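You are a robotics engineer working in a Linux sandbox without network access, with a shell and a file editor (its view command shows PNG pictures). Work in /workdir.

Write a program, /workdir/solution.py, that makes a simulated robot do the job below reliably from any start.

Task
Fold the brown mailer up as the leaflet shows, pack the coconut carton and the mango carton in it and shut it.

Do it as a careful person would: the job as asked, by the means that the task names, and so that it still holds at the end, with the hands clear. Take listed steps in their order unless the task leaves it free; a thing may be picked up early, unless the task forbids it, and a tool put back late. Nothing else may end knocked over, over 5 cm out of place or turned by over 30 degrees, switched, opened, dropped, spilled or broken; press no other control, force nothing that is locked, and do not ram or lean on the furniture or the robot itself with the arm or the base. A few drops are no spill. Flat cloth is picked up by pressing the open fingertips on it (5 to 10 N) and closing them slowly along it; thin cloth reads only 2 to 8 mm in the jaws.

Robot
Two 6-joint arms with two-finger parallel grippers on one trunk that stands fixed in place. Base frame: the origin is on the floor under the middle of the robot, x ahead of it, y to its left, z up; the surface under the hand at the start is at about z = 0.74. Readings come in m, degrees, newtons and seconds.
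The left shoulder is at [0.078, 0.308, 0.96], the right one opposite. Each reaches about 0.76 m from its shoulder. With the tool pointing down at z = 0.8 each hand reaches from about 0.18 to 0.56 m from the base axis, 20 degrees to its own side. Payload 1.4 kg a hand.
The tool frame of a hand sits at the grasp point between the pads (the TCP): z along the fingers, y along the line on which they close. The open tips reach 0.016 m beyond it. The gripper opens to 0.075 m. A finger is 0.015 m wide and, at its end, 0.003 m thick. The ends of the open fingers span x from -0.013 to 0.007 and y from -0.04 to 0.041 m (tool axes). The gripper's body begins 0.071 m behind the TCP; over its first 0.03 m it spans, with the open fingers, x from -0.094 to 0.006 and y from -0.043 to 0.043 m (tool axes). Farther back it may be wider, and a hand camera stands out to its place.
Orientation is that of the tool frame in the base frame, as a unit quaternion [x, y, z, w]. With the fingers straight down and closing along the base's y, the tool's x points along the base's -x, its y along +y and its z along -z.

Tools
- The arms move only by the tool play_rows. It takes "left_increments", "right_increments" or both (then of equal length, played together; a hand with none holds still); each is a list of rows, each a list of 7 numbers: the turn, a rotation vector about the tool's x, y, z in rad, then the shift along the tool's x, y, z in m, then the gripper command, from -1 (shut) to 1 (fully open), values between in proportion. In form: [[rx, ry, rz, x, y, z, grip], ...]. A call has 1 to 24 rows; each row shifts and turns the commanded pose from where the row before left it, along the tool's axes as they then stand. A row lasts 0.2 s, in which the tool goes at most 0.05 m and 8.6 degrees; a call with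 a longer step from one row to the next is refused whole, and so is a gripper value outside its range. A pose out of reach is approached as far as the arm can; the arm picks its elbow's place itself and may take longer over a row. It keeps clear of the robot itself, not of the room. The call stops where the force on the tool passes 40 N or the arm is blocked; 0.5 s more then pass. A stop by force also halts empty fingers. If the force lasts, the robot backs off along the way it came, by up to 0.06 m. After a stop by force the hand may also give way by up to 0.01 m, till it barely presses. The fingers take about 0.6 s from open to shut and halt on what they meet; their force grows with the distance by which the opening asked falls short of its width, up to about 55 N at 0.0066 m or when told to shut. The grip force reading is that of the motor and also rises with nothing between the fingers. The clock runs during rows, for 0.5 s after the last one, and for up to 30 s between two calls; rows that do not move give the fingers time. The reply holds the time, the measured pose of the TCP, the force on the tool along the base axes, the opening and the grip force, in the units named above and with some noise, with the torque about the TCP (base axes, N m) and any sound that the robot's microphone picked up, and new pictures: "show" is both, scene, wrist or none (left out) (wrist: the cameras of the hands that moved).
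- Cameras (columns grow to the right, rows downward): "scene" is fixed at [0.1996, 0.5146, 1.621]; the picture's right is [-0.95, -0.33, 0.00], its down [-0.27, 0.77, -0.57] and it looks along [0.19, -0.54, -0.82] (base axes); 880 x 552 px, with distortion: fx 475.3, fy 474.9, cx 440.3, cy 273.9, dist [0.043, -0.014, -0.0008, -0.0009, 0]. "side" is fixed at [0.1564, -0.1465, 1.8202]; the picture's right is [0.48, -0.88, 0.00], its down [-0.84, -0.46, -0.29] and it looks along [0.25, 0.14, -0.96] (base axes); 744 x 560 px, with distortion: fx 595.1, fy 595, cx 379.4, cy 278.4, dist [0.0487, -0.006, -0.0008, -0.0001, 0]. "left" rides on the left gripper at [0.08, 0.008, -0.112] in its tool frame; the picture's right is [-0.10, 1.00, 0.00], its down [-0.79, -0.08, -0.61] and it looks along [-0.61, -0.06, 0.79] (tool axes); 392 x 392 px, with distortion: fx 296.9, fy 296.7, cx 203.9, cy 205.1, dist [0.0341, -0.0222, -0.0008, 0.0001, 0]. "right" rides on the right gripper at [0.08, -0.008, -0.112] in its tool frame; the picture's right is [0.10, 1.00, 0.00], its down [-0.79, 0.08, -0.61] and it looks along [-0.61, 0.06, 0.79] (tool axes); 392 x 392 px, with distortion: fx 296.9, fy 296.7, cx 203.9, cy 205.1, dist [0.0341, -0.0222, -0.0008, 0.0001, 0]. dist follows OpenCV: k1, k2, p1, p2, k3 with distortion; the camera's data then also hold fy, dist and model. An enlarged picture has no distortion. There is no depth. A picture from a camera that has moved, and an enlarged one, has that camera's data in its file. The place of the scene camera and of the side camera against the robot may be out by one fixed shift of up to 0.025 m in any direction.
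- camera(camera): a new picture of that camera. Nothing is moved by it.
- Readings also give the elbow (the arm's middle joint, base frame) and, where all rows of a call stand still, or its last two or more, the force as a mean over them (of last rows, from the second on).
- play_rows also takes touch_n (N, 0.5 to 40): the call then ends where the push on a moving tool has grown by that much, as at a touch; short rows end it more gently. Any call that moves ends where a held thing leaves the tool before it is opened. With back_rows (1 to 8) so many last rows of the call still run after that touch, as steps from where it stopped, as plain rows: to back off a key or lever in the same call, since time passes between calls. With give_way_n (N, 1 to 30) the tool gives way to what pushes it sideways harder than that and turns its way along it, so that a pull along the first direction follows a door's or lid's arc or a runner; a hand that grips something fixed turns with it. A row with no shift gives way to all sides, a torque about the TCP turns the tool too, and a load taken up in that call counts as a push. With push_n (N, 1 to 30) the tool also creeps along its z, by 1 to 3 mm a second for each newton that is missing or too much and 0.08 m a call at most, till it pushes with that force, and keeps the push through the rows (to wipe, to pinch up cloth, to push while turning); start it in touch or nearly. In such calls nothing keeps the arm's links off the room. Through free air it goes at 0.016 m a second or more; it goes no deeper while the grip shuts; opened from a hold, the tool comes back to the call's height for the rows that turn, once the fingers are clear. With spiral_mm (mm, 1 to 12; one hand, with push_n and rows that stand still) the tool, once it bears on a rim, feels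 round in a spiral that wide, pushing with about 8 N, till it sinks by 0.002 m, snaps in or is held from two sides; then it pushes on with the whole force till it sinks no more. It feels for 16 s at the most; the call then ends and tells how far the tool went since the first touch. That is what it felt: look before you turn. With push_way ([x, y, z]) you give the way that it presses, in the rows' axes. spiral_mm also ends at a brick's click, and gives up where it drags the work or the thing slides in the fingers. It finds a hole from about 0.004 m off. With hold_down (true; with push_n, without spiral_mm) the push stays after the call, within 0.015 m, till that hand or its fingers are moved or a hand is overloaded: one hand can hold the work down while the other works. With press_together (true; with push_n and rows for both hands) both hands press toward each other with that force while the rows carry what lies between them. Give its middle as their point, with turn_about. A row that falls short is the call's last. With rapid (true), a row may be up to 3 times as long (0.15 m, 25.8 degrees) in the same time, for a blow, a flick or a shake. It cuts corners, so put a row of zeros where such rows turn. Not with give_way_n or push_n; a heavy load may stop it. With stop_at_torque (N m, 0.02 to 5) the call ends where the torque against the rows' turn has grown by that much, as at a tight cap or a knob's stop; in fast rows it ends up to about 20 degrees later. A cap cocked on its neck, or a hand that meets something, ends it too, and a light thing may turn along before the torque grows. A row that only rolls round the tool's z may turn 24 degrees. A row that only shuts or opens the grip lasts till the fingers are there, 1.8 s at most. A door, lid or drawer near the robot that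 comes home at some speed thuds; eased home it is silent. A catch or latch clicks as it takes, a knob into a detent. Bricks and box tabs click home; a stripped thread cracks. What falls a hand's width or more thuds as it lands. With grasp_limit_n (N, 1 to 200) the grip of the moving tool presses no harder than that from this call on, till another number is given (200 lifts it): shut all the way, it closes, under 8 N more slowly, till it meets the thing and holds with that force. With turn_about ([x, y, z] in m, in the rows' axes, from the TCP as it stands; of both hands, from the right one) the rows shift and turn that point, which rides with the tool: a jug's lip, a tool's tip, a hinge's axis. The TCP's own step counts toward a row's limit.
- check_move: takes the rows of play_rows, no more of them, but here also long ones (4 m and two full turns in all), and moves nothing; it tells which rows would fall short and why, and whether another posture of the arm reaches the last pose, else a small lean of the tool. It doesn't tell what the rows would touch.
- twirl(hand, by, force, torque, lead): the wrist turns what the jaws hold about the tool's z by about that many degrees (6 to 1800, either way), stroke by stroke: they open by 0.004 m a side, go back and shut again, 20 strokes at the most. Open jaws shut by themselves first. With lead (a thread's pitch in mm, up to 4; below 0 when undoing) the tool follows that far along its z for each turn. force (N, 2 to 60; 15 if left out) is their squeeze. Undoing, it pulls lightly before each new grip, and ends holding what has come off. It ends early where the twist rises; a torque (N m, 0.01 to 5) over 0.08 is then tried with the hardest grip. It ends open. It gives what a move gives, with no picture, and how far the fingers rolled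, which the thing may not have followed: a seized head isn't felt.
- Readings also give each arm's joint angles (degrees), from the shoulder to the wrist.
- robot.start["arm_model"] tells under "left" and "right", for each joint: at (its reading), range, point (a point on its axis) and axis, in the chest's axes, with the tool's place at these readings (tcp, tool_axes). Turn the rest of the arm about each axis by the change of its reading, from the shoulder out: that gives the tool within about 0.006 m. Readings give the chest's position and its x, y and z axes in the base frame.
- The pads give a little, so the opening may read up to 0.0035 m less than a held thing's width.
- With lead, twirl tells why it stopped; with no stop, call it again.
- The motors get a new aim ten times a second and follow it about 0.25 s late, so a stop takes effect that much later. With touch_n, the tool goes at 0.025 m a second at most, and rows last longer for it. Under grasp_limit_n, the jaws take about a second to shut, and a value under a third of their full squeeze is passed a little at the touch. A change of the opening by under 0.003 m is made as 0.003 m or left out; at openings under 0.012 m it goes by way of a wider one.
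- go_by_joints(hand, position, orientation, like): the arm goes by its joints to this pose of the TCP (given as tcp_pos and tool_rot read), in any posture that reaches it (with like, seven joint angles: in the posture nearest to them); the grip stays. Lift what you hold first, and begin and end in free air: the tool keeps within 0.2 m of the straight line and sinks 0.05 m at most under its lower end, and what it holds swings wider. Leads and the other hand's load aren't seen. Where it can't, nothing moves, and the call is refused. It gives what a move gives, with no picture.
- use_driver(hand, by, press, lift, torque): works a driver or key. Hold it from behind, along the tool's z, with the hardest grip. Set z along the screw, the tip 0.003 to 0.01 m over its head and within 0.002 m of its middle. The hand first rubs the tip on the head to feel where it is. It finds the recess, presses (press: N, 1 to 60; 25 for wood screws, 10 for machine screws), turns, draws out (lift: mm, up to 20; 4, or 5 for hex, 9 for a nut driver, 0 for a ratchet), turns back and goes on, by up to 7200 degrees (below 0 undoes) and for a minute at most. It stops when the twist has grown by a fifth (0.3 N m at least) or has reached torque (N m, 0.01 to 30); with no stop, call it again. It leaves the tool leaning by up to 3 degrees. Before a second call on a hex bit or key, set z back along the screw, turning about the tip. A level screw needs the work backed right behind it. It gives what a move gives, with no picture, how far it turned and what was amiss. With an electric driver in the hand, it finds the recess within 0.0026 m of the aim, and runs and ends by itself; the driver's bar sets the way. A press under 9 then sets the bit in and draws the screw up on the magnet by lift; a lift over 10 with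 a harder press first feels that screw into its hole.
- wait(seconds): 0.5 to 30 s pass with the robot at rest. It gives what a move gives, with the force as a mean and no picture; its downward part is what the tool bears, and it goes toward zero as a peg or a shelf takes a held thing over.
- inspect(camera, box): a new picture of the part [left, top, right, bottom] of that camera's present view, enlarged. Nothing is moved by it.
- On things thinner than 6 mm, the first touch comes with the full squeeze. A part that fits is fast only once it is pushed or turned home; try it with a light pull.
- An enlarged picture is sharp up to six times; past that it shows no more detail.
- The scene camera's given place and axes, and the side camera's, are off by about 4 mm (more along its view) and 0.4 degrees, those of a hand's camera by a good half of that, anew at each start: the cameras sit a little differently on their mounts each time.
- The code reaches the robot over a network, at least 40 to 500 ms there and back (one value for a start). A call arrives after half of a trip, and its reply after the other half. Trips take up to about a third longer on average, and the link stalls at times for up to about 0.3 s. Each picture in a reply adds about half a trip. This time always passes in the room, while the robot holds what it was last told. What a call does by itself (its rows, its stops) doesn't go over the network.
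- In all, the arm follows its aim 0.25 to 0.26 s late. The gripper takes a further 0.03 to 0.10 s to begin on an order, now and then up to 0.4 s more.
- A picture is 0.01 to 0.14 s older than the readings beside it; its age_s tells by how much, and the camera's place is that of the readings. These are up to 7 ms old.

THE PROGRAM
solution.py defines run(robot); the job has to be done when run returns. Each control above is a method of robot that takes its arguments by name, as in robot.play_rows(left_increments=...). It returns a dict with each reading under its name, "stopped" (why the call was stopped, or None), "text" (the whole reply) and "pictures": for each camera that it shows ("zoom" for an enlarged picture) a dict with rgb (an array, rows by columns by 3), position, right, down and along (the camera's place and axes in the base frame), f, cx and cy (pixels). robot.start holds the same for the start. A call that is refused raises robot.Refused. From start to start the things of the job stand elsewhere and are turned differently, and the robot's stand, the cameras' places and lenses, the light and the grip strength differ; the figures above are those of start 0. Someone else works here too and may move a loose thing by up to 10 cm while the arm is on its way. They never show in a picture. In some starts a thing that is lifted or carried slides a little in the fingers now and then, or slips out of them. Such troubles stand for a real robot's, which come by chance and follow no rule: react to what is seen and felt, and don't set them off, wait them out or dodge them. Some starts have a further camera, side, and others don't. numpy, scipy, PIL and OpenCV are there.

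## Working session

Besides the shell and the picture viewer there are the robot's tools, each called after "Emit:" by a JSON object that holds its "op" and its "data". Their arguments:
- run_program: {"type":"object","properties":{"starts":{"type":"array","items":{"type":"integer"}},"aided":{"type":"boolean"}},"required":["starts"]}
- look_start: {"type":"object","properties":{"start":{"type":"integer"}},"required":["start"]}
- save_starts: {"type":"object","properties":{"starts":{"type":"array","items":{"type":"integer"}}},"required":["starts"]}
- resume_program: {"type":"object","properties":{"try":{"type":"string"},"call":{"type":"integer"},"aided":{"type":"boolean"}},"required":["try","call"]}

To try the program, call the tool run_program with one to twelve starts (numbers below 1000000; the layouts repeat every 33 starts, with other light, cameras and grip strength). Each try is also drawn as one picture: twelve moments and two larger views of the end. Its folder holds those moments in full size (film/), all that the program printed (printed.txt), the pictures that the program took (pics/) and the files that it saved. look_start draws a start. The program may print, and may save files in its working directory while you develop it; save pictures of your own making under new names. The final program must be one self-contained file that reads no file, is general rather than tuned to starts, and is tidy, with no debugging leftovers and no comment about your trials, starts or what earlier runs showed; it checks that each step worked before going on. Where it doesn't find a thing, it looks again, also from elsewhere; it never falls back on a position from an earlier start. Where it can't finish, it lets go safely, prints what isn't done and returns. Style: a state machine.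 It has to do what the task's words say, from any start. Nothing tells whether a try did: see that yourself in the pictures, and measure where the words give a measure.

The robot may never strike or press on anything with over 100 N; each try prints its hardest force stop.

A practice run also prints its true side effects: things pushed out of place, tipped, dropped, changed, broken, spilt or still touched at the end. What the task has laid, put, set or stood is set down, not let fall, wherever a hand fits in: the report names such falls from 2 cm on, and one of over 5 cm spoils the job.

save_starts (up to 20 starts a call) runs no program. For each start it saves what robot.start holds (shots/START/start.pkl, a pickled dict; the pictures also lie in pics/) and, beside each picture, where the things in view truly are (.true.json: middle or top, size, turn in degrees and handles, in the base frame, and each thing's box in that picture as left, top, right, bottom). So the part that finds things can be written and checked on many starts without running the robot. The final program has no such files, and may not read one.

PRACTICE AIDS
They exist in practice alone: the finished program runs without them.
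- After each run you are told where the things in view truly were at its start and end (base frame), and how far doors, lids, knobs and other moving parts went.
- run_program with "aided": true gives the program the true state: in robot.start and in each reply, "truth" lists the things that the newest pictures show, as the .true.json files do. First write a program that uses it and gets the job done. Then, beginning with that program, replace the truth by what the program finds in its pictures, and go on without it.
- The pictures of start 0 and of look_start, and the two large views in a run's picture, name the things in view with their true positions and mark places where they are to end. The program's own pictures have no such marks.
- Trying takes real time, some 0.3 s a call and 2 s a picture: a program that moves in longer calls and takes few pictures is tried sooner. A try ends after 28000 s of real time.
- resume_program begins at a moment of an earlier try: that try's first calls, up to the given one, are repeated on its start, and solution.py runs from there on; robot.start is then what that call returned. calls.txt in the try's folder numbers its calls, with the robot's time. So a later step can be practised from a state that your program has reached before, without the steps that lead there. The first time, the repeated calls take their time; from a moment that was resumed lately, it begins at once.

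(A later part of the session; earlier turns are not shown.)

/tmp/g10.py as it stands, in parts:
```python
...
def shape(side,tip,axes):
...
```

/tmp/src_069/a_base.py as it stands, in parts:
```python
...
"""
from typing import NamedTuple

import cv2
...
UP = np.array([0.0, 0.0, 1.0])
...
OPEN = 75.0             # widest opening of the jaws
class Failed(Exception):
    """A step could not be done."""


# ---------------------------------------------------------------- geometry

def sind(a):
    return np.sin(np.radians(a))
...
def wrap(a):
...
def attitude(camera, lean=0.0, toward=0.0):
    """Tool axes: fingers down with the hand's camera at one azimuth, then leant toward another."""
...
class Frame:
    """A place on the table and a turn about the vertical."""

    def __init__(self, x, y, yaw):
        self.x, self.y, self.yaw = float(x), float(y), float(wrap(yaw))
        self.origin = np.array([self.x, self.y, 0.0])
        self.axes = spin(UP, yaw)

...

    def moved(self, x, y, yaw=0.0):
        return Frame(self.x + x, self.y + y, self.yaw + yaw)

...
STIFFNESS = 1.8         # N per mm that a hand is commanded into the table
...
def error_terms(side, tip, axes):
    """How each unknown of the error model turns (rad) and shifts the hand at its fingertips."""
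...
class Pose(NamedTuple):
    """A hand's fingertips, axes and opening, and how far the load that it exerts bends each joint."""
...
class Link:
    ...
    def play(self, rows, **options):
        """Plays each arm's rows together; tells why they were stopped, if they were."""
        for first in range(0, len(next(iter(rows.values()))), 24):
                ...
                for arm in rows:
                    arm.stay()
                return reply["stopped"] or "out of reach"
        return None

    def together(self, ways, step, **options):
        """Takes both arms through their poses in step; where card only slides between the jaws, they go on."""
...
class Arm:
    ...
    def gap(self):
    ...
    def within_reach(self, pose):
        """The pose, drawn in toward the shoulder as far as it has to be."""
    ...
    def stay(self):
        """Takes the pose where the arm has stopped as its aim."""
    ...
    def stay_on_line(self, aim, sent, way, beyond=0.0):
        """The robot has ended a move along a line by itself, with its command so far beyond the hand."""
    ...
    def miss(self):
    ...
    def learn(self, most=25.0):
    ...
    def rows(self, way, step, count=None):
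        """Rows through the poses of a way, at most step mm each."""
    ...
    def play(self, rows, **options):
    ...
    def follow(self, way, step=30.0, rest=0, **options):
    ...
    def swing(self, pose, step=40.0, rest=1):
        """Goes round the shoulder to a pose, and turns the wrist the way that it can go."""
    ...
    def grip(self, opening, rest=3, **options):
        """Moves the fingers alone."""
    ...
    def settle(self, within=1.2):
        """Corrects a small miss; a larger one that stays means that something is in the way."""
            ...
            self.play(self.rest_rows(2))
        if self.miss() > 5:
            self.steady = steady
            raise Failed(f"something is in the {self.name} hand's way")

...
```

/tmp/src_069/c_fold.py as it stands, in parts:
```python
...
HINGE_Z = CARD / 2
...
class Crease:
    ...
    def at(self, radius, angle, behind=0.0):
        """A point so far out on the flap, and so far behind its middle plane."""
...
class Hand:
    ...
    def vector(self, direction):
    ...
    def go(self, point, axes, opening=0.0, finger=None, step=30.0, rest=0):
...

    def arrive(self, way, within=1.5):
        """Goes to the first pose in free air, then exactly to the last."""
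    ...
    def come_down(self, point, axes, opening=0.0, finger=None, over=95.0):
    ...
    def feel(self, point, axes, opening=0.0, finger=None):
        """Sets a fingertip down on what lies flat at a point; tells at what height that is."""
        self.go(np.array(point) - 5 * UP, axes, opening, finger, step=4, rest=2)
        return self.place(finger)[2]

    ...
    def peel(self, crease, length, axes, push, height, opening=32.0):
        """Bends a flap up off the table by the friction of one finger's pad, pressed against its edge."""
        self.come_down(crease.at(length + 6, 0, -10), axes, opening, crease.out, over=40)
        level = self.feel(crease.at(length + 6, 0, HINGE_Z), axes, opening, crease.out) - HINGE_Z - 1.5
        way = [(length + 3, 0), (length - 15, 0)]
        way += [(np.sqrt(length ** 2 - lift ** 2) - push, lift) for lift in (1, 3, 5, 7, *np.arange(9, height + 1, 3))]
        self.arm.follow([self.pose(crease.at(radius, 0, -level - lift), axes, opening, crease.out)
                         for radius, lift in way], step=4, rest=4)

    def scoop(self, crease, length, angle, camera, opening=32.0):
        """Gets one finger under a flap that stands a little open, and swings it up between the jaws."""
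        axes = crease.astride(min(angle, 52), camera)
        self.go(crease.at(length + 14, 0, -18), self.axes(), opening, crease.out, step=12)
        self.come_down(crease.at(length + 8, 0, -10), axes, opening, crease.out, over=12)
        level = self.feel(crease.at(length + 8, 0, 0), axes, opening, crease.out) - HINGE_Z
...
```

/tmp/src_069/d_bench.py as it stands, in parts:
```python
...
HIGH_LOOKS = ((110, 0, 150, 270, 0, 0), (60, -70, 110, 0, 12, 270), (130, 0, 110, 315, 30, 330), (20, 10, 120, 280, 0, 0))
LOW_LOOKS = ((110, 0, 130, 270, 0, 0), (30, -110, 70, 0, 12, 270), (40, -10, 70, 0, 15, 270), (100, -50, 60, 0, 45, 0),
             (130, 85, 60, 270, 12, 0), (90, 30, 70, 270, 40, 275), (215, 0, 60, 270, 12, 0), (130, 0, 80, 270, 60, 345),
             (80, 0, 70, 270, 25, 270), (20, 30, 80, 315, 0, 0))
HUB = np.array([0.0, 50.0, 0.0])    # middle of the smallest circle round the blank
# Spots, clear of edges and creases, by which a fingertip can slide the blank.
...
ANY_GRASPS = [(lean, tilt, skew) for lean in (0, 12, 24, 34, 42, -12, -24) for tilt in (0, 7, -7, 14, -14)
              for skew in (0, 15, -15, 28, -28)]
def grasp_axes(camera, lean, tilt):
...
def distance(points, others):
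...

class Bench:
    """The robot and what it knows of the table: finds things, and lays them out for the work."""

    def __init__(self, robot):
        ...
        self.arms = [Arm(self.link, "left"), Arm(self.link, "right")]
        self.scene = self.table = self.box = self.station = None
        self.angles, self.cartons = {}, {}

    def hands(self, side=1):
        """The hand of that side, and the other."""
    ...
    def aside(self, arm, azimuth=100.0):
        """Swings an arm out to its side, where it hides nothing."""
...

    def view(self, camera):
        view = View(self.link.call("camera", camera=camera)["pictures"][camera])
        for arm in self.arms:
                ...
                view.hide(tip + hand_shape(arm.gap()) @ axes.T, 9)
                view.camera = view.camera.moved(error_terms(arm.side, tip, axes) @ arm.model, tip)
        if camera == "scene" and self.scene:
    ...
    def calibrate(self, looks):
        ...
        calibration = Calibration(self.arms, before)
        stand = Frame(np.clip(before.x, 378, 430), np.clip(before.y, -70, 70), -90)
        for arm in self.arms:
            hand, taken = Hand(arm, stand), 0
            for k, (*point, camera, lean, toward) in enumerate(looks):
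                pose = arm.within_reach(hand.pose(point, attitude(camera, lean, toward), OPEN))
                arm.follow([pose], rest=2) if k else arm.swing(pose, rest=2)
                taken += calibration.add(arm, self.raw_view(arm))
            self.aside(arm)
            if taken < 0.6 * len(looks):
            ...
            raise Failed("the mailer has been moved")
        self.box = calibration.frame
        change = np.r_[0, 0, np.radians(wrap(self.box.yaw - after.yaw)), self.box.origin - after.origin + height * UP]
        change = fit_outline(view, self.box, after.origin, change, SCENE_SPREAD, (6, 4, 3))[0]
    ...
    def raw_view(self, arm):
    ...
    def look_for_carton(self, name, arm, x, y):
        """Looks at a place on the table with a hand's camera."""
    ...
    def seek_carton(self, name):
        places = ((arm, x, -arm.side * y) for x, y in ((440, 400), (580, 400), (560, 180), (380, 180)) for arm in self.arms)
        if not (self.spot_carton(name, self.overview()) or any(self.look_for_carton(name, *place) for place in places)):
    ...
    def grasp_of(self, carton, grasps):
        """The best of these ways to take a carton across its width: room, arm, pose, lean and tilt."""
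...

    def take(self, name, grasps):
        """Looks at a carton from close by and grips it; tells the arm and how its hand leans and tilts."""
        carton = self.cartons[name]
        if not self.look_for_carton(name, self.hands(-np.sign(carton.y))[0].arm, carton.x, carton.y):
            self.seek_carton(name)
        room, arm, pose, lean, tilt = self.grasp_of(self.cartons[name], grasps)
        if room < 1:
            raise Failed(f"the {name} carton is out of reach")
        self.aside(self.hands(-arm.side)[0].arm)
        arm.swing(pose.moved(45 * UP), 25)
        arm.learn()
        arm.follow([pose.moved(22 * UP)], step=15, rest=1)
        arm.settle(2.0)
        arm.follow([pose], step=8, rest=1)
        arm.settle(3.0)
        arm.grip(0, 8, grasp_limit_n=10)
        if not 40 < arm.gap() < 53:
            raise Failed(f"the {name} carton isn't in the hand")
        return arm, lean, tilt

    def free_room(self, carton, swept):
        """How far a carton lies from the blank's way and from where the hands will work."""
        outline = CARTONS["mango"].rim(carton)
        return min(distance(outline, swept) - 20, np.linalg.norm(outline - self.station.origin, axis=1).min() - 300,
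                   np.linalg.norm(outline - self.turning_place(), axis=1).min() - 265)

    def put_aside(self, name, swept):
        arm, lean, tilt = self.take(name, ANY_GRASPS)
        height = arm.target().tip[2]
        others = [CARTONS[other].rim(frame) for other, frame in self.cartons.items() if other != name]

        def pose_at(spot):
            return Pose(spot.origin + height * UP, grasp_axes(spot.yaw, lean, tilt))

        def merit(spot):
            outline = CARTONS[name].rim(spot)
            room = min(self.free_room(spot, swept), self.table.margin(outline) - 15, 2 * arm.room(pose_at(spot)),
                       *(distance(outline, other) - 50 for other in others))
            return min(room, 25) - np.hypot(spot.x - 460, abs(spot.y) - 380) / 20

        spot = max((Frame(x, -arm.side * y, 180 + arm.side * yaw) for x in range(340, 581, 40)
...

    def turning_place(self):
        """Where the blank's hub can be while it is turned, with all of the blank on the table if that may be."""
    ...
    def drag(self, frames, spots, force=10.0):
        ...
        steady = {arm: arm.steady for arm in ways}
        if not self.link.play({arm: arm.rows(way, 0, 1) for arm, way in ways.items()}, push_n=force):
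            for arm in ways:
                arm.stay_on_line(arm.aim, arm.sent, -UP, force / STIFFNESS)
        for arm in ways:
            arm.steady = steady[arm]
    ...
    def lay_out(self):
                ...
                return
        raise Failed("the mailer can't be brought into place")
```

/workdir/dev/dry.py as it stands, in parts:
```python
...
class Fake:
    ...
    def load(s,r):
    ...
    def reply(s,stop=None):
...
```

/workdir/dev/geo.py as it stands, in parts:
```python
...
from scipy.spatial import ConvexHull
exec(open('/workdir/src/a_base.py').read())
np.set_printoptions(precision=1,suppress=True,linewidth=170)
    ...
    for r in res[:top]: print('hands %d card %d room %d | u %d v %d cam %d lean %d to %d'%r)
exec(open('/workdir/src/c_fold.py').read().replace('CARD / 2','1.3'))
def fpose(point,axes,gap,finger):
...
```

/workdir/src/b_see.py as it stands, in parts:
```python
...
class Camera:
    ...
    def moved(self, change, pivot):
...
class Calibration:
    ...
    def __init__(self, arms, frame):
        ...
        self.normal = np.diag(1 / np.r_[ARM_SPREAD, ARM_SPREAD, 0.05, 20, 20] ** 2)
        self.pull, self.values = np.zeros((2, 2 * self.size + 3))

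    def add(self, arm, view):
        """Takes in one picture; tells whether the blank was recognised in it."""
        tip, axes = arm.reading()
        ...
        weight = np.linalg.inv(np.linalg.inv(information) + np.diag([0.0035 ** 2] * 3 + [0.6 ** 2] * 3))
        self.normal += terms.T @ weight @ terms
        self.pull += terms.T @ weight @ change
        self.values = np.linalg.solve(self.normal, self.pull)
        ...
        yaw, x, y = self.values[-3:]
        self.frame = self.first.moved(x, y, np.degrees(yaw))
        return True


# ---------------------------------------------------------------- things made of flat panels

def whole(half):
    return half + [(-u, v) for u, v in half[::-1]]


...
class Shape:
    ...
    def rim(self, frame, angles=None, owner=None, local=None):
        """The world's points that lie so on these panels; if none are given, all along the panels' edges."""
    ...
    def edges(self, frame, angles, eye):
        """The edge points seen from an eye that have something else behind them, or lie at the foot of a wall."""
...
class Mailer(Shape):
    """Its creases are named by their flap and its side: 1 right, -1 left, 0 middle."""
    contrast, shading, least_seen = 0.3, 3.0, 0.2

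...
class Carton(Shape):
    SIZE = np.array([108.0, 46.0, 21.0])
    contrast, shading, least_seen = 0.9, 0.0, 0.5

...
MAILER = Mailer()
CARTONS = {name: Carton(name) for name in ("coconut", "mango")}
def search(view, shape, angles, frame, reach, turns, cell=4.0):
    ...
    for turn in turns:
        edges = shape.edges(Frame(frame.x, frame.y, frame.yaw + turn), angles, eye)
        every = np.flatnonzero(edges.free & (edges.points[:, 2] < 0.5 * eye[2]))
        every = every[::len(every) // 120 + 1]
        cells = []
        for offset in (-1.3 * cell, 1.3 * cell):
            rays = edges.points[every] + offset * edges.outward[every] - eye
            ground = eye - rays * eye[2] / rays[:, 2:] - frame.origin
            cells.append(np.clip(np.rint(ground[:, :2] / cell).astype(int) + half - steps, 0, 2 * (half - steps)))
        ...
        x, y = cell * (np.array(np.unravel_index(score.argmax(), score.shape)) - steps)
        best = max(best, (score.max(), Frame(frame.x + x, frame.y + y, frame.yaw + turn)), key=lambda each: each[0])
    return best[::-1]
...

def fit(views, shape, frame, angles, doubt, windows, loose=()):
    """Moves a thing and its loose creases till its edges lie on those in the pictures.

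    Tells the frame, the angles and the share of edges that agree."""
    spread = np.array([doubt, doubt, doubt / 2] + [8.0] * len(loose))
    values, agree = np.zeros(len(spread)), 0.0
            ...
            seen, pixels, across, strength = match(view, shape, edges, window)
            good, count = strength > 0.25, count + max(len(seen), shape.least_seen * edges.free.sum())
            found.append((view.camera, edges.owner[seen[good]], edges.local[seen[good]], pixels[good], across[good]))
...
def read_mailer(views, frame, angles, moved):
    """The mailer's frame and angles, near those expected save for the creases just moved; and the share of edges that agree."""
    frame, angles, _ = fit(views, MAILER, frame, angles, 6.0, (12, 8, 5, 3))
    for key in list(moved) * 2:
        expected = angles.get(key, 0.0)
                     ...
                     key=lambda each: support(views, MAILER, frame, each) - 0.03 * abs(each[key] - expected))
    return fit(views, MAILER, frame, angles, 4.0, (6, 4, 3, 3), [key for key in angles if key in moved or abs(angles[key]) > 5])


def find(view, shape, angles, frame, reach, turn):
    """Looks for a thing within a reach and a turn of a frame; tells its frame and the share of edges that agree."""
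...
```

```bash
cd /workdir; python - <<'E'
def sub(f,pairs):
    s=open(f).read()
    for a,b in pairs:
        assert s.count(a)==1,(f,a,s.count(a)); s=s.replace(a,b)
    open(f,'w').write(s)
sub('src/a_base.py',[
('from typing import NamedTuple\n','from collections import Counter\nfrom contextlib import suppress\nfrom typing import Callable, NamedTuple\n'),
('''    """A step could not be done."""
''','''    """A step could not be done."""


class Blocked(Failed):
    """A hand was stopped on its way."""
'''),
('''    """A place on the table and a turn about the vertical."""

    def __init__(self, x, y, yaw):
        self.x, self.y, self.yaw = float(x), float(y), float(wrap(yaw))
        self.origin = np.array([self.x, self.y, 0.0])''','''    """A place on or over the table and a turn about the vertical."""

    def __init__(self, x, y, yaw, z=0.0):
        self.x, self.y, self.yaw, self.z = float(x), float(y), float(wrap(yaw)), float(z)
        self.origin = np.array([self.x, self.y, self.z])'''),
('''    def moved(self, x, y, yaw=0.0):
        return Frame(self.x + x, self.y + y, self.yaw + yaw)''','''    def moved(self, x, y, yaw=0.0, z=0.0):
        return Frame(self.x + x, self.y + y, self.yaw + yaw, self.z + z)'''),
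('''        """Plays each arm's rows together; tells why they were stopped, if they were."""''','''        """Plays each arm's rows together; tells why they fell short, if they did so without a blow."""'''),
('''                    arm.stay()
                return reply["stopped"] or "out of reach"
''','''                    arm.stay()
                if reply["stopped"] and "left the tool" not in reply["stopped"]:
                    raise Blocked(reply["stopped"].split("(the")[0])
                return reply["stopped"] or "out of reach"
'''),
('''        if self.miss() > 5:
            self.steady = steady
            raise Failed(f"something''','''        if self.miss() > 6:
            self.steady = steady
            raise Blocked(f"something'''),
])
sub('src/b_see.py',[
('''        edges = shape.edges(Frame(frame.x, frame.y, frame.yaw + turn), angles, eye)''','''        edges = shape.edges(frame.moved(0, 0, turn), angles, eye)'''),
('''ground = eye - rays * eye[2] / rays[:, 2:] - frame.origin''','''ground = eye - rays * (eye[2] - frame.z) / rays[:, 2:] - frame.origin'''),
('''(score.max(), Frame(frame.x + x, frame.y + y, frame.yaw + turn))''','''(score.max(), frame.moved(x, y, turn))'''),
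('''        every = every[::len(every) // 120 + 1]
''','''        every = every[::len(every) // 120 + 1]
'''),
('''        self.pull, self.values = np.zeros((2, 2 * self.size + 3))

    def add(self, arm, view):''','''        self.pull, self.values = np.zeros((2, 2 * self.size + 3))
        self.pictures = {}

    def add(self, arm, view, place):'''),
('''        self.normal += terms.T @ weight @ terms
''','''        self.pictures[arm.name, place] = terms, change, information
        self.normal += terms.T @ weight @ terms
'''),
('''        self.frame = self.first.moved(x, y, np.degrees(yaw))
        return True
''','''        self.frame = self.first.moved(x, y, np.degrees(yaw))
        return True

    def trims(self):
        """For each arm and place, the change of the camera's pose there that the model leaves over."""
        doubt = np.diag([0.006 ** -2] * 3 + [1.5 ** -2] * 3)
        return {key: np.linalg.solve(information + doubt, information @ (change - terms @ self.values))
                for key, (terms, change, information) in self.pictures.items()}
'''),
('''    spread = np.array([doubt, doubt, doubt / 2] + [8.0] * len(loose))''','''    spread = np.array([doubt, doubt, doubt / 2] + [5.0] * len(loose))'''),
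('''    return fit(views, MAILER, frame, angles, 4.0, (6, 4, 3, 3), [key for key in angles if key in moved or abs(angles[key]) > 5])
''','''    frame, fitted, agree = fit(views, MAILER, frame, angles, 4.0, (6, 4, 3, 3), moved)
    return frame, fitted, agree
'''.replace('''    frame, fitted, agree = fit(views, MAILER, frame, angles, 4.0, (6, 4, 3, 3), moved)
    return frame, fitted, agree
''','''    return fit(views, MAILER, frame, angles, 4.0, (6, 4, 3, 3), moved)
''')),
('    for key in list(moved) * 2:','    for key in moved + moved[:-1]:'),
])
sub('src/c_fold.py',[
('''        self.go(np.array(point) - 5 * UP, axes, opening, finger, step=4, rest=2)
''','''        with suppress(Blocked):
            self.go(np.array(point) - 5 * UP, axes, opening, finger, step=4, rest=2)
'''),
('''        self.come_down(crease.at(length + 6, 0, -10), axes, opening, crease.out, over=40)
        level = self.feel(crease.at(length + 6, 0, HINGE_Z), axes, opening, crease.out) - HINGE_Z - 1.5
        way = [(length + 3, 0), (length - 15, 0)]
        way += [(np.sqrt(length ** 2 - lift ** 2) - push, lift) for lift in (1, 3, 5, 7, *np.arange(9, height + 1, 3))]
        self.arm.follow([self.pose(crease.at(radius, 0, -level - lift), axes, opening, crease.out)
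                         for radius, lift in way], step=4, rest=4)
''','''        way = [(length + 3, 0), (length - 15, 0)]
        way += [(np.sqrt(length ** 2 - lift ** 2) - push, lift) for lift in (1, 3, 5, 7, *np.arange(9, height + 1, 3))]
        for beyond, depth in ((7, 1.5), (11, 3.5), (11, 0.5)):
            self.come_down(crease.at(length + beyond, 0, -10), axes, opening, crease.out, over=40)
            level = self.feel(crease.at(length + beyond, 0, HINGE_Z), axes, opening, crease.out) - HINGE_Z - depth
            poses = [self.pose(crease.at(radius, 0, -level - lift), axes, opening, crease.out) for radius, lift in way]
            self.arm.follow(poses, step=4, rest=4)
            if (self.arm.pose().tip - poses[-1].tip) @ self.vector(crease.out) > 7:
                return
'''),
])
s=open('src/d_bench.py').read()
s=s[:s.index('    def take(self, name, grasps):')]+'''    def take(self, name, grasps):
        """Looks at a carton from close by and grips it; tells how the hand leans and tilts."""
        carton = self.cartons[name]
        if not self.look_for_carton(name, self.hands(-np.sign(carton.y))[0].arm, carton.x, carton.y):
            self.seek_carton(name)
        for _ in range(3):
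            carton = self.cartons[name]
            room, arm, pose, lean, tilt = self.grasp_of(carton, grasps)
            if room < 1:
                raise Failed(f"the {name} carton is out of reach")
            self.aside(self.hands(-arm.side)[0].arm)
            self.lift(arm, 55)
            arm.swing(pose.moved(45 * UP), 25)
            arm.learn()
            arm.follow([pose.moved(26 * UP)], step=15, rest=1)
            arm.settle(2.0)
            if fit([self.view(arm.name)], CARTONS[name], carton, {}, 2.0, (8, 5, 3), share=0.0)[2] > 0.45:
                break
            self.lift(arm)
            self.seek_carton(name)
        arm.follow([pose], step=8, rest=1)
        arm.settle(3.0)
        arm.grip(0, 8, grasp_limit_n=10)
        self.load = Load(name, arm, pose)
        self.check_load()
        return lean, tilt

    def check_load(self):
        name, arm, _ = self.load
        if not 38 < arm.gap() < 54:
            self.load = None
            raise Failed(f"the {name} carton isn't in the hand")

    def carry(self, pose, step=20.0):
        self.load.arm.swing(pose, step)
        self.check_load()

    def set_down(self, pose, opening=OPEN):
        """Lowers the carton from over its place till it rests there, and lets go of it."""
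        arm = self.load.arm
        arm.learn()
        self.carry(pose.moved(28 * UP), 15)
        arm.settle(2.0)
        self.carry(pose.moved(10 * UP), 8)
        self.carry(pose.moved(-4 * UP), 4)
        arm.grip(opening, grasp_limit_n=200)
        self.load = None

    def free_room(self, carton, swept):
        """How far a carton lies from the blank's way and from where the hands will work."""
        outline = CARTONS["mango"].rim(carton)
        return min(distance(outline, swept) - 20, np.linalg.norm(outline - self.station.origin, axis=1).min() - 300,
                   np.linalg.norm(outline - self.turning_place(), axis=1).min() - 265)

    def put_aside(self, name, swept):
        lean, tilt = self.take(name, ANY_GRASPS)
        _, arm, taken = self.load
        others = [CARTONS[other].rim(frame) for other, frame in self.cartons.items() if other != name]

        def pose_at(spot):
            return Pose(spot.origin + taken.tip[2] * UP, grasp_axes(spot.yaw, lean, tilt))

        def merit(spot):
            outline = CARTONS[name].rim(spot)
            room = min(self.free_room(spot, swept), self.table.margin(outline) - 15, 2 * arm.room(pose_at(spot)),
                       *(distance(outline, other) - 50 for other in others))
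            return min(room, 25) - np.hypot(spot.x - 460, abs(spot.y) - 380) / 20

        spot = max((Frame(x, -arm.side * y, 180 + arm.side * yaw) for x in range(340, 581, 40)
                    for y in range(350, 501, 30) for yaw in (0, -30, 30)), key=merit)
        self.carry(taken._replace(opening=0).moved(38 * UP), 12)
        self.carry(pose_at(spot).moved(38 * UP))
        self.set_down(pose_at(spot))
        self.cartons[name] = spot
        arm.shift(45 * UP, step=15)

'''+s[s.index('    def turning_place(self):'):]
open('src/d_bench.py','w').write(s)
sub('src/b_see.py',[
('def fit(views, shape, frame, angles, doubt, windows, loose=()):','def fit(views, shape, frame, angles, doubt, windows, loose=(), share=0.5):'),
('''    Tells the frame, the angles and the share of edges that agree."""''','''    Tells the frame, the angles and the share of edges that agree; a share of its outline should be in view."""'''),
('shape.least_seen * edges.free.sum()','share * edges.free.sum()'),
('contrast, shading, least_seen = 0.3, 3.0, 0.2','contrast, shading = 0.3, 3.0'),
('contrast, shading, least_seen = 0.9, 0.0, 0.5','contrast, shading = 0.9, 0.0'),
('(6, 4, 3, 3), moved)','(6, 4, 3, 3), moved, 0.2)'),
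])
sub('src/d_bench.py',[
('''LOW_LOOKS = ((110, 0, 130, 270, 0, 0), (30, -110, 70, 0, 12, 270), (40, -10, 70, 0, 15, 270), (100, -50, 60, 0, 45, 0),
             (130, 85, 60, 270, 12, 0), (90, 30, 70, 270, 40, 275), (215, 0, 60, 270, 12, 0), (130, 0, 80, 270, 60, 345),
             (80, 0, 70, 270, 25, 270), (20, 30, 80, 315, 0, 0))
''','''LOW_LOOKS = ((30, -90, 70, 0, 12, 270), (40, -10, 70, 0, 15, 270), (100, -50, 60, 0, 45, 0), (130, 85, 60, 270, 12, 0),
             (90, 30, 70, 270, 40, 275), (215, 0, 60, 270, 12, 0), (130, 0, 80, 270, 60, 345), (80, 0, 70, 270, 25, 270),
             (20, 30, 80, 315, 0, 0))
# Those from which it looks at the flaps while the walls are folded, and at the box that they make.
FLAP_LOOKS = ((140, -70, 140, 305, 0, 0), (170, -20, 150, 5, 0, 0))
BOX_LOOKS = ((200, -30, 170, 350, 30, 0), (160, -60, 150, 310, 25, 330))
'''),
('''class Bench:
''','''class Load(NamedTuple):
    """The carton that an arm holds, and the pose in which it was taken."""
    name: str
    arm: Arm
    taken: Pose


class Bench:
'''),
('''        self.scene = self.table = self.box = self.station = None
        self.angles, self.cartons = {}, {}
''','''        self.scene = self.table = self.box = self.station = self.load = None
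        self.angles, self.cartons, self.trims = {}, {}, {}
'''),
('''    def view(self, camera):
''','''    def view(self, camera, trim=0.0):
'''),
('''error_terms(arm.side, tip, axes) @ arm.model, tip)''','''error_terms(arm.side, tip, axes) @ arm.model + trim, tip)'''),
('''        stand = Frame(np.clip(before.x, 378, 430), np.clip(before.y, -70, 70), -90)''','''        stand = before if self.station else Frame(np.clip(before.x, 378, 430), np.clip(before.y, -70, 70), -90)'''),
('''            for k, (*point, camera, lean, toward) in enumerate(looks):
                pose = arm.within_reach(hand.pose(point, attitude(camera, lean, toward), OPEN))
                arm.follow([pose], rest=2) if k else arm.swing(pose, rest=2)
                taken += calibration.add(arm, self.raw_view(arm))
''','''            for place in looks:
                hand.look_from(place)
                taken += calibration.add(arm, self.raw_view(arm), place)
'''),
('''        self.box = calibration.frame
''','''        self.box, self.trims = calibration.frame, calibration.trims()
'''),
('''for x, y in ((440, 400), (580, 400), (560, 180), (380, 180))''','''for x, y in ((440, 400), (580, 400), (380, 230), (560, 230))'''),
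('''        if not self.link.play({arm: arm.rows(way, 0, 1) for arm, way in ways.items()}, push_n=force):
            for arm in ways:
                arm.stay_on_line(arm.aim, arm.sent, -UP, force / STIFFNESS)
''','''        with suppress(Blocked):
            if not self.link.play({arm: arm.rows(way, 0, 1) for arm, way in ways.items()}, push_n=force):
                for arm in ways:
                    arm.stay_on_line(arm.aim, arm.sent, -UP, force / STIFFNESS)
'''),
('''        raise Failed("the mailer can't be brought into place")
''','''        raise Failed("the mailer can't be brought into place")

    def angle(self, name, side=0):
        return self.angles.get((name, side), 0.0)

    def look(self, side, moved):
        """A hand's camera tells where the mailer is, and how the creases stand that were meant to come to these angles."""
        hand, views = self.hands(side)[0], []
        for place in BOX_LOOKS if self.angle("inner", -1) > 75 else FLAP_LOOKS:
            hand.look_from(place)
            views.append(self.view(hand.arm.name, self.trims.get((hand.arm.name, place), 0.0)))
        expected = {**self.angles, **moved}
        frame, angles, agree = read_mailer(views, self.box, expected, list(moved))
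        for view in views:
            for guess in (expected, self.angles):
                if agree < 0.55:
                    other = read_mailer(views, find(view, MAILER, guess, self.box, 120, 30)[0], guess, list(moved))
                    frame, angles, agree = max((frame, angles, agree), other, key=lambda each: each[2])
        if agree < 0.45:
            raise Failed("the mailer isn't to be seen where it was")
        shift = np.linalg.norm(frame.origin - self.box.origin)
        self.box, self.angles = frame, angles
        if shift > 25:
            self.look(side, {key: angles[key] for key in moved})
'''),
])
sub('src/c_fold.py',[
('''    def arrive(self, way, within=1.5):''','''    def look_from(self, place):
        self.arm.swing(self.arm.within_reach(self.pose(place[:3], attitude(*place[3:]), OPEN)), 30, 2)

    def arrive(self, way, within=1.5):'''),
])
E
grep -n "def grasp_of" -A16 src/d_bench.py | head -5
```

```text
161:    def grasp_of(self, carton, grasps):
162-        """The best of these ways to take a carton across its width: room, arm, pose, lean and tilt."""
163-        best = (-np.inf,)
164-        for lean, tilt, skew in sorted(grasps, key=lambda grasp: np.abs(grasp) @ [1, 3, 2]):
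165-            for arm in self.arms:
```

```bash
cd /workdir; ls; wc -l src/*.py dev/*.py; cat src/a_base.py
```

```text
dev
pics
runs
shots
solution.py
src
start0
   420 src/a_base.py
   506 src/b_see.py
   145 src/c_fold.py
   354 src/d_bench.py
   301 src/e_job.py
     9 dev/build.py
    52 dev/dry.py
    89 dev/geo.py
   142 dev/harness.py
     8 dev/lay.py
   104 dev/lib0.py
    31 dev/looks.py
   110 dev/model.py
    12 dev/sheet.py
    18 dev/util.py
    69 dev/wfit.py
  2370 total
"""Fold a roll-end mailer from its flat blank, pack two cartons in it and shut it.

Lengths are in mm and angles in degrees. "World" is the base frame with z counted
from the table top. The mailer's own frame has u to its right, v toward its lid, z up.
"""
from collections import Counter
from contextlib import suppress
from typing import Callable, NamedTuple

import cv2
import numpy as np
from scipy.ndimage import map_coordinates
from scipy.optimize import least_squares
from scipy.spatial import cKDTree
from scipy.spatial.transform import Rotation

TABLE = np.array([0.0, 0.0, 740.0])
UP = np.array([0.0, 0.0, 1.0])
FINGER = 16.0           # fingertips beyond the TCP
OPEN = 75.0             # widest opening of the jaws


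class Failed(Exception):
    """A step could not be done."""


class Blocked(Failed):
    """A hand was stopped on its way."""


# ---------------------------------------------------------------- geometry

def sind(a):
    return np.sin(np.radians(a))


def cosd(a):
    return np.cos(np.radians(a))


def wrap(a):
    return (a + 180.0) % 360.0 - 180.0


def unit(v):
    v = np.asarray(v, float)
    return v / np.linalg.norm(v)


def rotation(vector):
    return Rotation.from_rotvec(vector).as_matrix()


def rotvec(matrix):
    return Rotation.from_matrix(matrix).as_rotvec()


def spin(axis, angle):
    return rotation(unit(axis) * np.radians(angle))


def heading(azimuth):
    return np.array([cosd(azimuth), sind(azimuth), 0.0])


def attitude(camera, lean=0.0, toward=0.0):
    """Tool axes: fingers down with the hand's camera at one azimuth, then leant toward another."""
    x = heading(camera)
    upright = np.stack([x, np.cross(-UP, x), -UP], axis=1)
    return spin(heading(toward + 90), lean) @ upright


class Frame:
    """A place on or over the table and a turn about the vertical."""

    def __init__(self, x, y, yaw, z=0.0):
        self.x, self.y, self.yaw, self.z = float(x), float(y), float(wrap(yaw)), float(z)
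        self.origin = np.array([self.x, self.y, self.z])
        self.axes = spin(UP, yaw)

    def world(self, points):
        return self.origin + np.asarray(points, float) @ self.axes.T

    def local(self, points):
        return (np.asarray(points, float) - self.origin) @ self.axes

    def moved(self, x, y, yaw=0.0, z=0.0):
        return Frame(self.x + x, self.y + y, self.yaw + yaw, self.z + z)


# ---------------------------------------------------------------- arms

JOINT_RANGE = np.array([[-148, 173], [-88, 118], [2, 175], [-88, 88], [2, 178], [-118, 118]], float)
JOINT_FRICTION = np.radians([0.1, 0.2, 0.15, 0.5, 0.35, 0.5])
JOINT_STIFFNESS = np.array([350, 500, 500, 17, 11, 8.0])    # N m per rad
STIFFNESS = 1.8         # N per mm that a hand is commanded into the table
LINK_MASS = (1.0, 0.9, 0.45, 0.35, 0.7)
LENS = np.array([80.0, 0.0, -128.0])    # hand camera from the fingertips, tool axes
# Spread of the unknowns in an arm's error model: joint offsets, sag of four joints under
# their load, shift and tilt of the arm's mount, turn and shift of the camera's mount.
ARM_SPREAD = np.array([0.05] * 6 + [0.002, 0.002, 0.015, 0.02] + [10, 6, 5] + [0.012] * 2
                      + [0.006] * 3 + [2.0] * 3)
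ARM_TERMS = 15
HAND_CORNERS = np.array([(x, y, z) for x, y, z in ((6, 46, -78), (-94, 46, -78), (-94, 46, -117), (104, 22, -124),
                                                   (104, 22, -154), (76, 22, -124)) for y in (y, -y)], float)
SLAB_CORNER = np.array([165.0, 132.0])      # front and top of the slab that carries the arms
WEIGHTS = np.array([200, 200, 200, 1, 1, 1])    # of a pose's turn against its shift


def shoulder_of(side):
    return np.array([60.0, -300.0 * side, 220.0])


def posture(side, tip, axes):
    """The joints (point, axis) of an arm that holds this pose, and its room to the nearest limit."""
    upper, fore = 264.0, 252.2
    base = shoulder_of(side)
    along = axes[:, 2]
    wrist = tip - axes @ [44.0, 0.0, 165.7 + FINGER]
    azimuth = np.degrees(np.arctan2(*(wrist - base)[1::-1]))
    out, across = heading(azimuth), heading(azimuth + 90)

    def ray(angle):
        return out * sind(angle) + UP * cosd(angle)

    pitch = np.degrees(np.arctan2(along @ out, along[2])) % 360
    zero_x = np.cross(across, ray(pitch))
    roll = np.degrees(np.arctan2(axes[:, 0] @ np.cross(along, zero_x), axes[:, 0] @ zero_x))
    shoulder, knuckle = base + 20 * out, wrist - 74 * ray(pitch)
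    span = knuckle - shoulder
    reach = np.linalg.norm(span)
    bend = np.degrees(np.arccos(np.clip((reach ** 2 - upper ** 2 - fore ** 2) / (2 * upper * fore), -1, 1)))
    lift = np.degrees(np.arctan2(span @ out, span[2]) - np.arctan2(fore * sind(bend), upper + fore * cosd(bend)))
    angles = np.array([azimuth * side, lift, bend + 13.8, pitch - lift - bend - 13.8,
                       np.degrees(np.arccos(np.clip(along @ across, -1, 1))), roll])
    room = min((angles - JOINT_RANGE[:, 0]).min(), (JOINT_RANGE[:, 1] - angles).min(),
               (upper + fore - reach) / 2)
    joints = [(base, UP), (shoulder, across), (shoulder + upper * ray(lift), across),
              (knuckle, across), (wrist, ray(pitch - 90)), (wrist, along)]
    return joints, room


def error_terms(side, tip, axes):
    """How each unknown of the error model turns (rad) and shifts the hand at its fingertips."""
    joints, _ = posture(side, tip, axes)

    def twist(point, axis):
        return np.r_[axis, np.cross(axis, tip - point)]

    points = [point for point, _ in joints[1:5]]
    centres = [(a + b) / 2 for a, b in zip(points, points[1:])] + [points[3], points[3] + 70 * axes[:, 2]]
    terms = [twist(*joint) for joint in joints]
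    for j in range(1, 5):
        point, axis = joints[j]
        load = sum(np.cross(c - point, -9.8e-3 * m * UP) @ axis
                   for m, c in list(zip(LINK_MASS, centres))[j - 1:])
        terms.append(terms[j] * load)
    terms += [np.r_[0, 0, 0, e] for e in np.eye(3)]
    terms += [twist(joints[0][0], e) for e in np.eye(3)[:2]]
    terms += [twist(tip + axes @ LENS, e) for e in axes.T]
    terms += [np.r_[0, 0, 0, e] for e in axes.T]
    return np.array(terms).T


def slab_room(tip, axes):
    return ((tip + HAND_CORNERS @ axes.T)[:, ::2] - SLAB_CORNER).max(axis=1).min()


def joint_steps(side, pose, change):
    """The joints' turns that make a small change of a pose; damped, for an arm near full stretch."""
    joints = WEIGHTS[:, None] * error_terms(side, *pose)[:, :6]
    return np.linalg.solve(joints.T @ joints + 50 * np.eye(6), joints.T @ (WEIGHTS * change))


def difference(pose, other):
    """The turn (rad) and shift that take one pose (tip, axes) to another."""
    return np.r_[rotvec(other[1] @ pose[1].T), other[0] - pose[0]]


def displaced(pose, change):
    return pose[0] + change[3:], rotation(change[:3]) @ pose[1]


class Pose(NamedTuple):
    """A hand's fingertips, axes and opening, and how far the load that it exerts bends each joint."""
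    tip: np.ndarray
    axes: np.ndarray
    opening: float = 0.0
    strain: np.ndarray = np.zeros(6)

    def moved(self, by):
        return self._replace(tip=self.tip + by)


class Link:
    """The robot and its latest readings."""

    def __init__(self, robot):
        self.robot = robot
        self.readings = dict(robot.start)
        self.clicks = 0

    def call(self, name, **arguments):
        reply = getattr(self.robot, name)(**arguments)
        self.readings.update(reply)
        self.clicks += sum(line.count("click") for line in reply["text"].splitlines() if line.startswith("heard"))
        return reply

    def play(self, rows, **options):
        """Plays each arm's rows together; tells why they fell short, if they did so without a blow."""
        for first in range(0, len(next(iter(rows.values()))), 24):
            reply = self.call("play_rows", **options,
                              **{arm.name + "_increments": each[first:first + 24] for arm, each in rows.items()})
            if reply["stopped"] or any(arm.name + " hand out of reach" in reply["text"] for arm in rows):
                for arm in rows:
                    arm.stay()
                if reply["stopped"] and "left the tool" not in reply["stopped"]:
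                    raise Blocked(reply["stopped"].split("(the")[0])
                return reply["stopped"] or "out of reach"
        return None

    def together(self, ways, step, **options):
        """Takes both arms through their poses in step; where card only slides between the jaws, they go on."""
        for _ in range(4):
            rows = {arm: [] for arm in ways}
            for poses in zip(*ways.values()):
                count = max(arm.row_count(pose, step) for arm, pose in zip(ways, poses))
                for arm, pose in zip(ways, poses):
                    rows[arm] += arm.rows([pose], step, count)
            stop = self.play(rows, **options)
            if not stop or "left the tool" not in stop:
                break
            arm, way = next(iter(ways.items()))
            done = int(np.argmin([np.linalg.norm(difference(pose, arm.pose()) * WEIGHTS) for pose in way]))
            ways = {arm: way[done:] for arm, way in ways.items()}
        return stop


class Arm:
    """One arm, moved by the true place of the point between its fingertips.

    The aim is the pose that it should read. The pose sent leads the aim by what each soft
    joint loses: a steady part, learnt in free air, its friction, and its strain under a load."""

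    def __init__(self, link, name):
        self.link, self.name = link, name
        self.side = 1 if name == "right" else -1
        self.model = np.zeros(len(ARM_SPREAD))
        self.steady, self.friction, self.strain = np.zeros((3, 6))
        self.aim = self.sent = self.reading()
        self.opening = self.gap()

    def reading(self):
        axes = Rotation.from_quat(self.link.readings[self.name + "_tool_rot"]).as_matrix()
        tcp = np.array(self.link.readings[self.name + "_tcp_pos"]) * 1000 - TABLE
        return tcp + FINGER * axes[:, 2], axes

    def gap(self):
        return self.link.readings[self.name + "_finger_gap"] * 1000

    def force(self):
        return np.array(self.link.readings[self.name + "_contact_force"])

    def error(self, pose):
        return error_terms(self.side, *pose[:2])[:, :ARM_TERMS] @ self.model[:ARM_TERMS]

    def as_read(self, pose):
        read = pose
        for _ in range(4):
            read = displaced(pose, -self.error(read))
        return read

    def pose(self):
        return Pose(*displaced(self.reading(), self.error(self.reading())), self.gap())

    def target(self):
        return Pose(*displaced(self.aim, self.error(self.aim)), self.opening)

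    def exerting(self, pose, force, at=(0.0, 0.0, 0.0)):
        """The pose with a force exerted at a point of the hand, given in its axes from the fingertips."""
        wrench = np.r_[np.cross(pose.axes @ at, force), force] / 1000
        return pose._replace(strain=wrench @ error_terms(self.side, *pose[:2])[:, :6] / JOINT_STIFFNESS)

    def room(self, pose):
        """How far a pose keeps the joints from their limits and the hand from the robot's slab."""
        read = displaced(pose, -self.error(pose))
        return min(posture(self.side, *read)[1], slab_room(*read))

    def within_reach(self, pose):
        """The pose, drawn in toward the shoulder as far as it has to be."""
        inward = unit((shoulder_of(self.side) - pose.tip) * [1, 1, 0])
        return next((pose.moved(by * inward) for by in range(0, 200, 10) if self.room(pose.moved(by * inward)) > 7), pose)

    def clear_of_slab(self, pose):
        """The pose, tilted about its fingertips as far as the hand has to keep off the robot's slab."""
        if slab_room(*pose[:2]) > 35:
            return pose
        error = self.error(pose)
        for _ in range(14):
            if min(slab_room(*pose[:2]), slab_room(*displaced(pose, -error))) < 7:
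                pose = pose._replace(axes=spin([0, 1, 0], 1) @ pose.axes)
        return pose

    def stay(self):
        """Takes the pose where the arm has stopped as its aim."""
        self.aim = self.sent = self.reading()
        self.steady = -self.friction - self.strain

    def stay_on_line(self, aim, sent, way, beyond=0.0):
        """The robot has ended a move along a line by itself, with its command so far beyond the hand."""
        tip = self.reading()[0]
        self.aim = aim[0] + way * ((tip - aim[0]) @ way), aim[1]
        self.sent = sent[0] + way * ((tip - sent[0]) @ way + beyond), sent[1]
        self.steady = joint_steps(self.side, self.aim, difference(self.aim, self.sent)) - self.friction - self.strain

    def lead(self, step):
        self.friction = np.clip(self.friction + 6 * step, -JOINT_FRICTION, JOINT_FRICTION)

    def miss(self):
        return np.linalg.norm(self.reading()[0] - self.aim[0])

    def correction(self, most):
        """The joints' turns that take the hand toward its aim, by so many mm at most."""
        step = joint_steps(self.side, self.aim, difference(self.reading(), self.aim))
        step *= min(0.85, most / (self.miss() + 1e-6))
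        self.lead(step)
        return step

    def learn(self, most=25.0):
        self.steady = self.steady + self.correction(most)

    def row(self, aim):
        joints = error_terms(self.side, *aim)[:, :6]
        self.lead(joint_steps(self.side, aim, difference(self.aim, aim)))
        change = difference(self.sent, displaced(aim, joints @ (self.steady + self.friction + self.strain)))
        change /= max(1.0, np.linalg.norm(change[:3]) / 0.145, np.linalg.norm(change[3:]) / 47)
        (tip, axes), (next_tip, next_axes) = self.sent, displaced(self.sent, change)
        self.aim, self.sent = aim, (next_tip, next_axes)
        shift = axes.T @ (next_tip - tip - FINGER * (next_axes[:, 2] - axes[:, 2])) / 1000
        grip = np.clip(2 * self.opening / OPEN - 1, -1, 1)
        return [float(value) for value in (*rotvec(axes.T @ next_axes), *shift, grip)]

    def row_count(self, pose, step):
        change, bend = difference(self.target(), pose), pose.strain - self.strain
        size = max(np.linalg.norm(change[3:]) / step, np.linalg.norm(change[:3]) / 0.12,
                   np.abs(bend * [600, 600, 400, 200, 150, 50]).max() / step)
        return int(size + 0.999) or 1

    def rows(self, way, step, count=None):
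        """Rows through the poses of a way, at most step mm each."""
        rows = []
        for pose in way:
            last, parts = self.target()._replace(strain=self.strain), count or self.row_count(pose, step)
            for share in np.arange(1, parts + 1) / parts:
                self.opening = last.opening + share * (pose.opening - last.opening)
                self.strain = last.strain + share * (pose.strain - last.strain)
                rows.append(self.row(self.as_read(displaced(last, share * difference(last, pose)))))
        return rows

    def rest_rows(self, count):
        return [self.row(self.aim) for _ in range(count)]

    def play(self, rows, **options):
        return self.link.play({self: rows}, **options)

    def follow(self, way, step=30.0, rest=0, **options):
        return self.link.together({self: way + way[-1:] * rest}, step, **options)

    def stroke(self, way, parts, step=8.0, **options):
        """Follows a way against a flap, and between its parts makes up for what the hand falls behind."""
        behind = np.zeros(6)
        for part in np.array_split(np.arange(len(way)), parts):
            if part[0]:
                behind = behind + self.correction(6.0)
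            self.follow([way[k]._replace(strain=way[k].strain + behind) for k in part], step, **options)

    def move(self, tip=None, axes=None, opening=None, **options):
        now = self.target()
        return self.follow([Pose(now.tip if tip is None else np.asarray(tip, float),
                                 now.axes if axes is None else axes,
                                 now.opening if opening is None else opening)], **options)

    def swing(self, pose, step=40.0, rest=1):
        """Goes round the shoulder to a pose, and turns the wrist the way that it can go."""
        def polar(tip, axes, opening, _):
            x, y, z = tip - shoulder_of(self.side)
            azimuth = np.degrees(np.arctan2(y, x))
            return np.r_[azimuth, np.hypot(x, y), z, opening, rotvec(attitude(azimuth + 180).T @ axes)]

        first, last = polar(*self.target()), polar(*pose)
        parts = int(abs(last - first)[0] / 20 + np.linalg.norm((last - first)[4:]))
        return self.follow([Pose(shoulder_of(self.side) + radius * heading(azimuth) + z * UP,
                                 attitude(azimuth + 180) @ rotation(turn), opening)
                            for azimuth, radius, z, opening, *turn in np.linspace(first, last, parts + 2)[1:-1]] + [pose],
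                           step, rest)

    def shift(self, by, **options):
        return self.move(self.target().tip + by, **options)

    def grip(self, opening, rest=3, **options):
        """Moves the fingers alone."""
        return self.follow([self.target()._replace(opening=opening, strain=self.strain)], rest=rest, **options)

    def settle(self, within=1.2):
        """Corrects a small miss; a larger one that stays means that something is in the way."""
        steady = self.steady.copy()
        for _ in range(3):
            if self.miss() < within and np.linalg.norm(difference(self.reading(), self.aim)[:3]) < 0.015:
                return
            self.learn(4.0)
            self.play(self.rest_rows(2))
        if self.miss() > 6:
            self.steady = steady
            raise Blocked(f"something is in the {self.name} hand's way")

    def hold_down(self, force):
        steady = self.steady
        self.play(self.rest_rows(5), push_n=force, hold_down=True, push_way=(-self.sent[1][2]).tolist())
        self.stay_on_line(self.aim, self.sent, -UP, force / STIFFNESS)
        self.steady, self.strain = steady, self.strain + self.steady - steady
```

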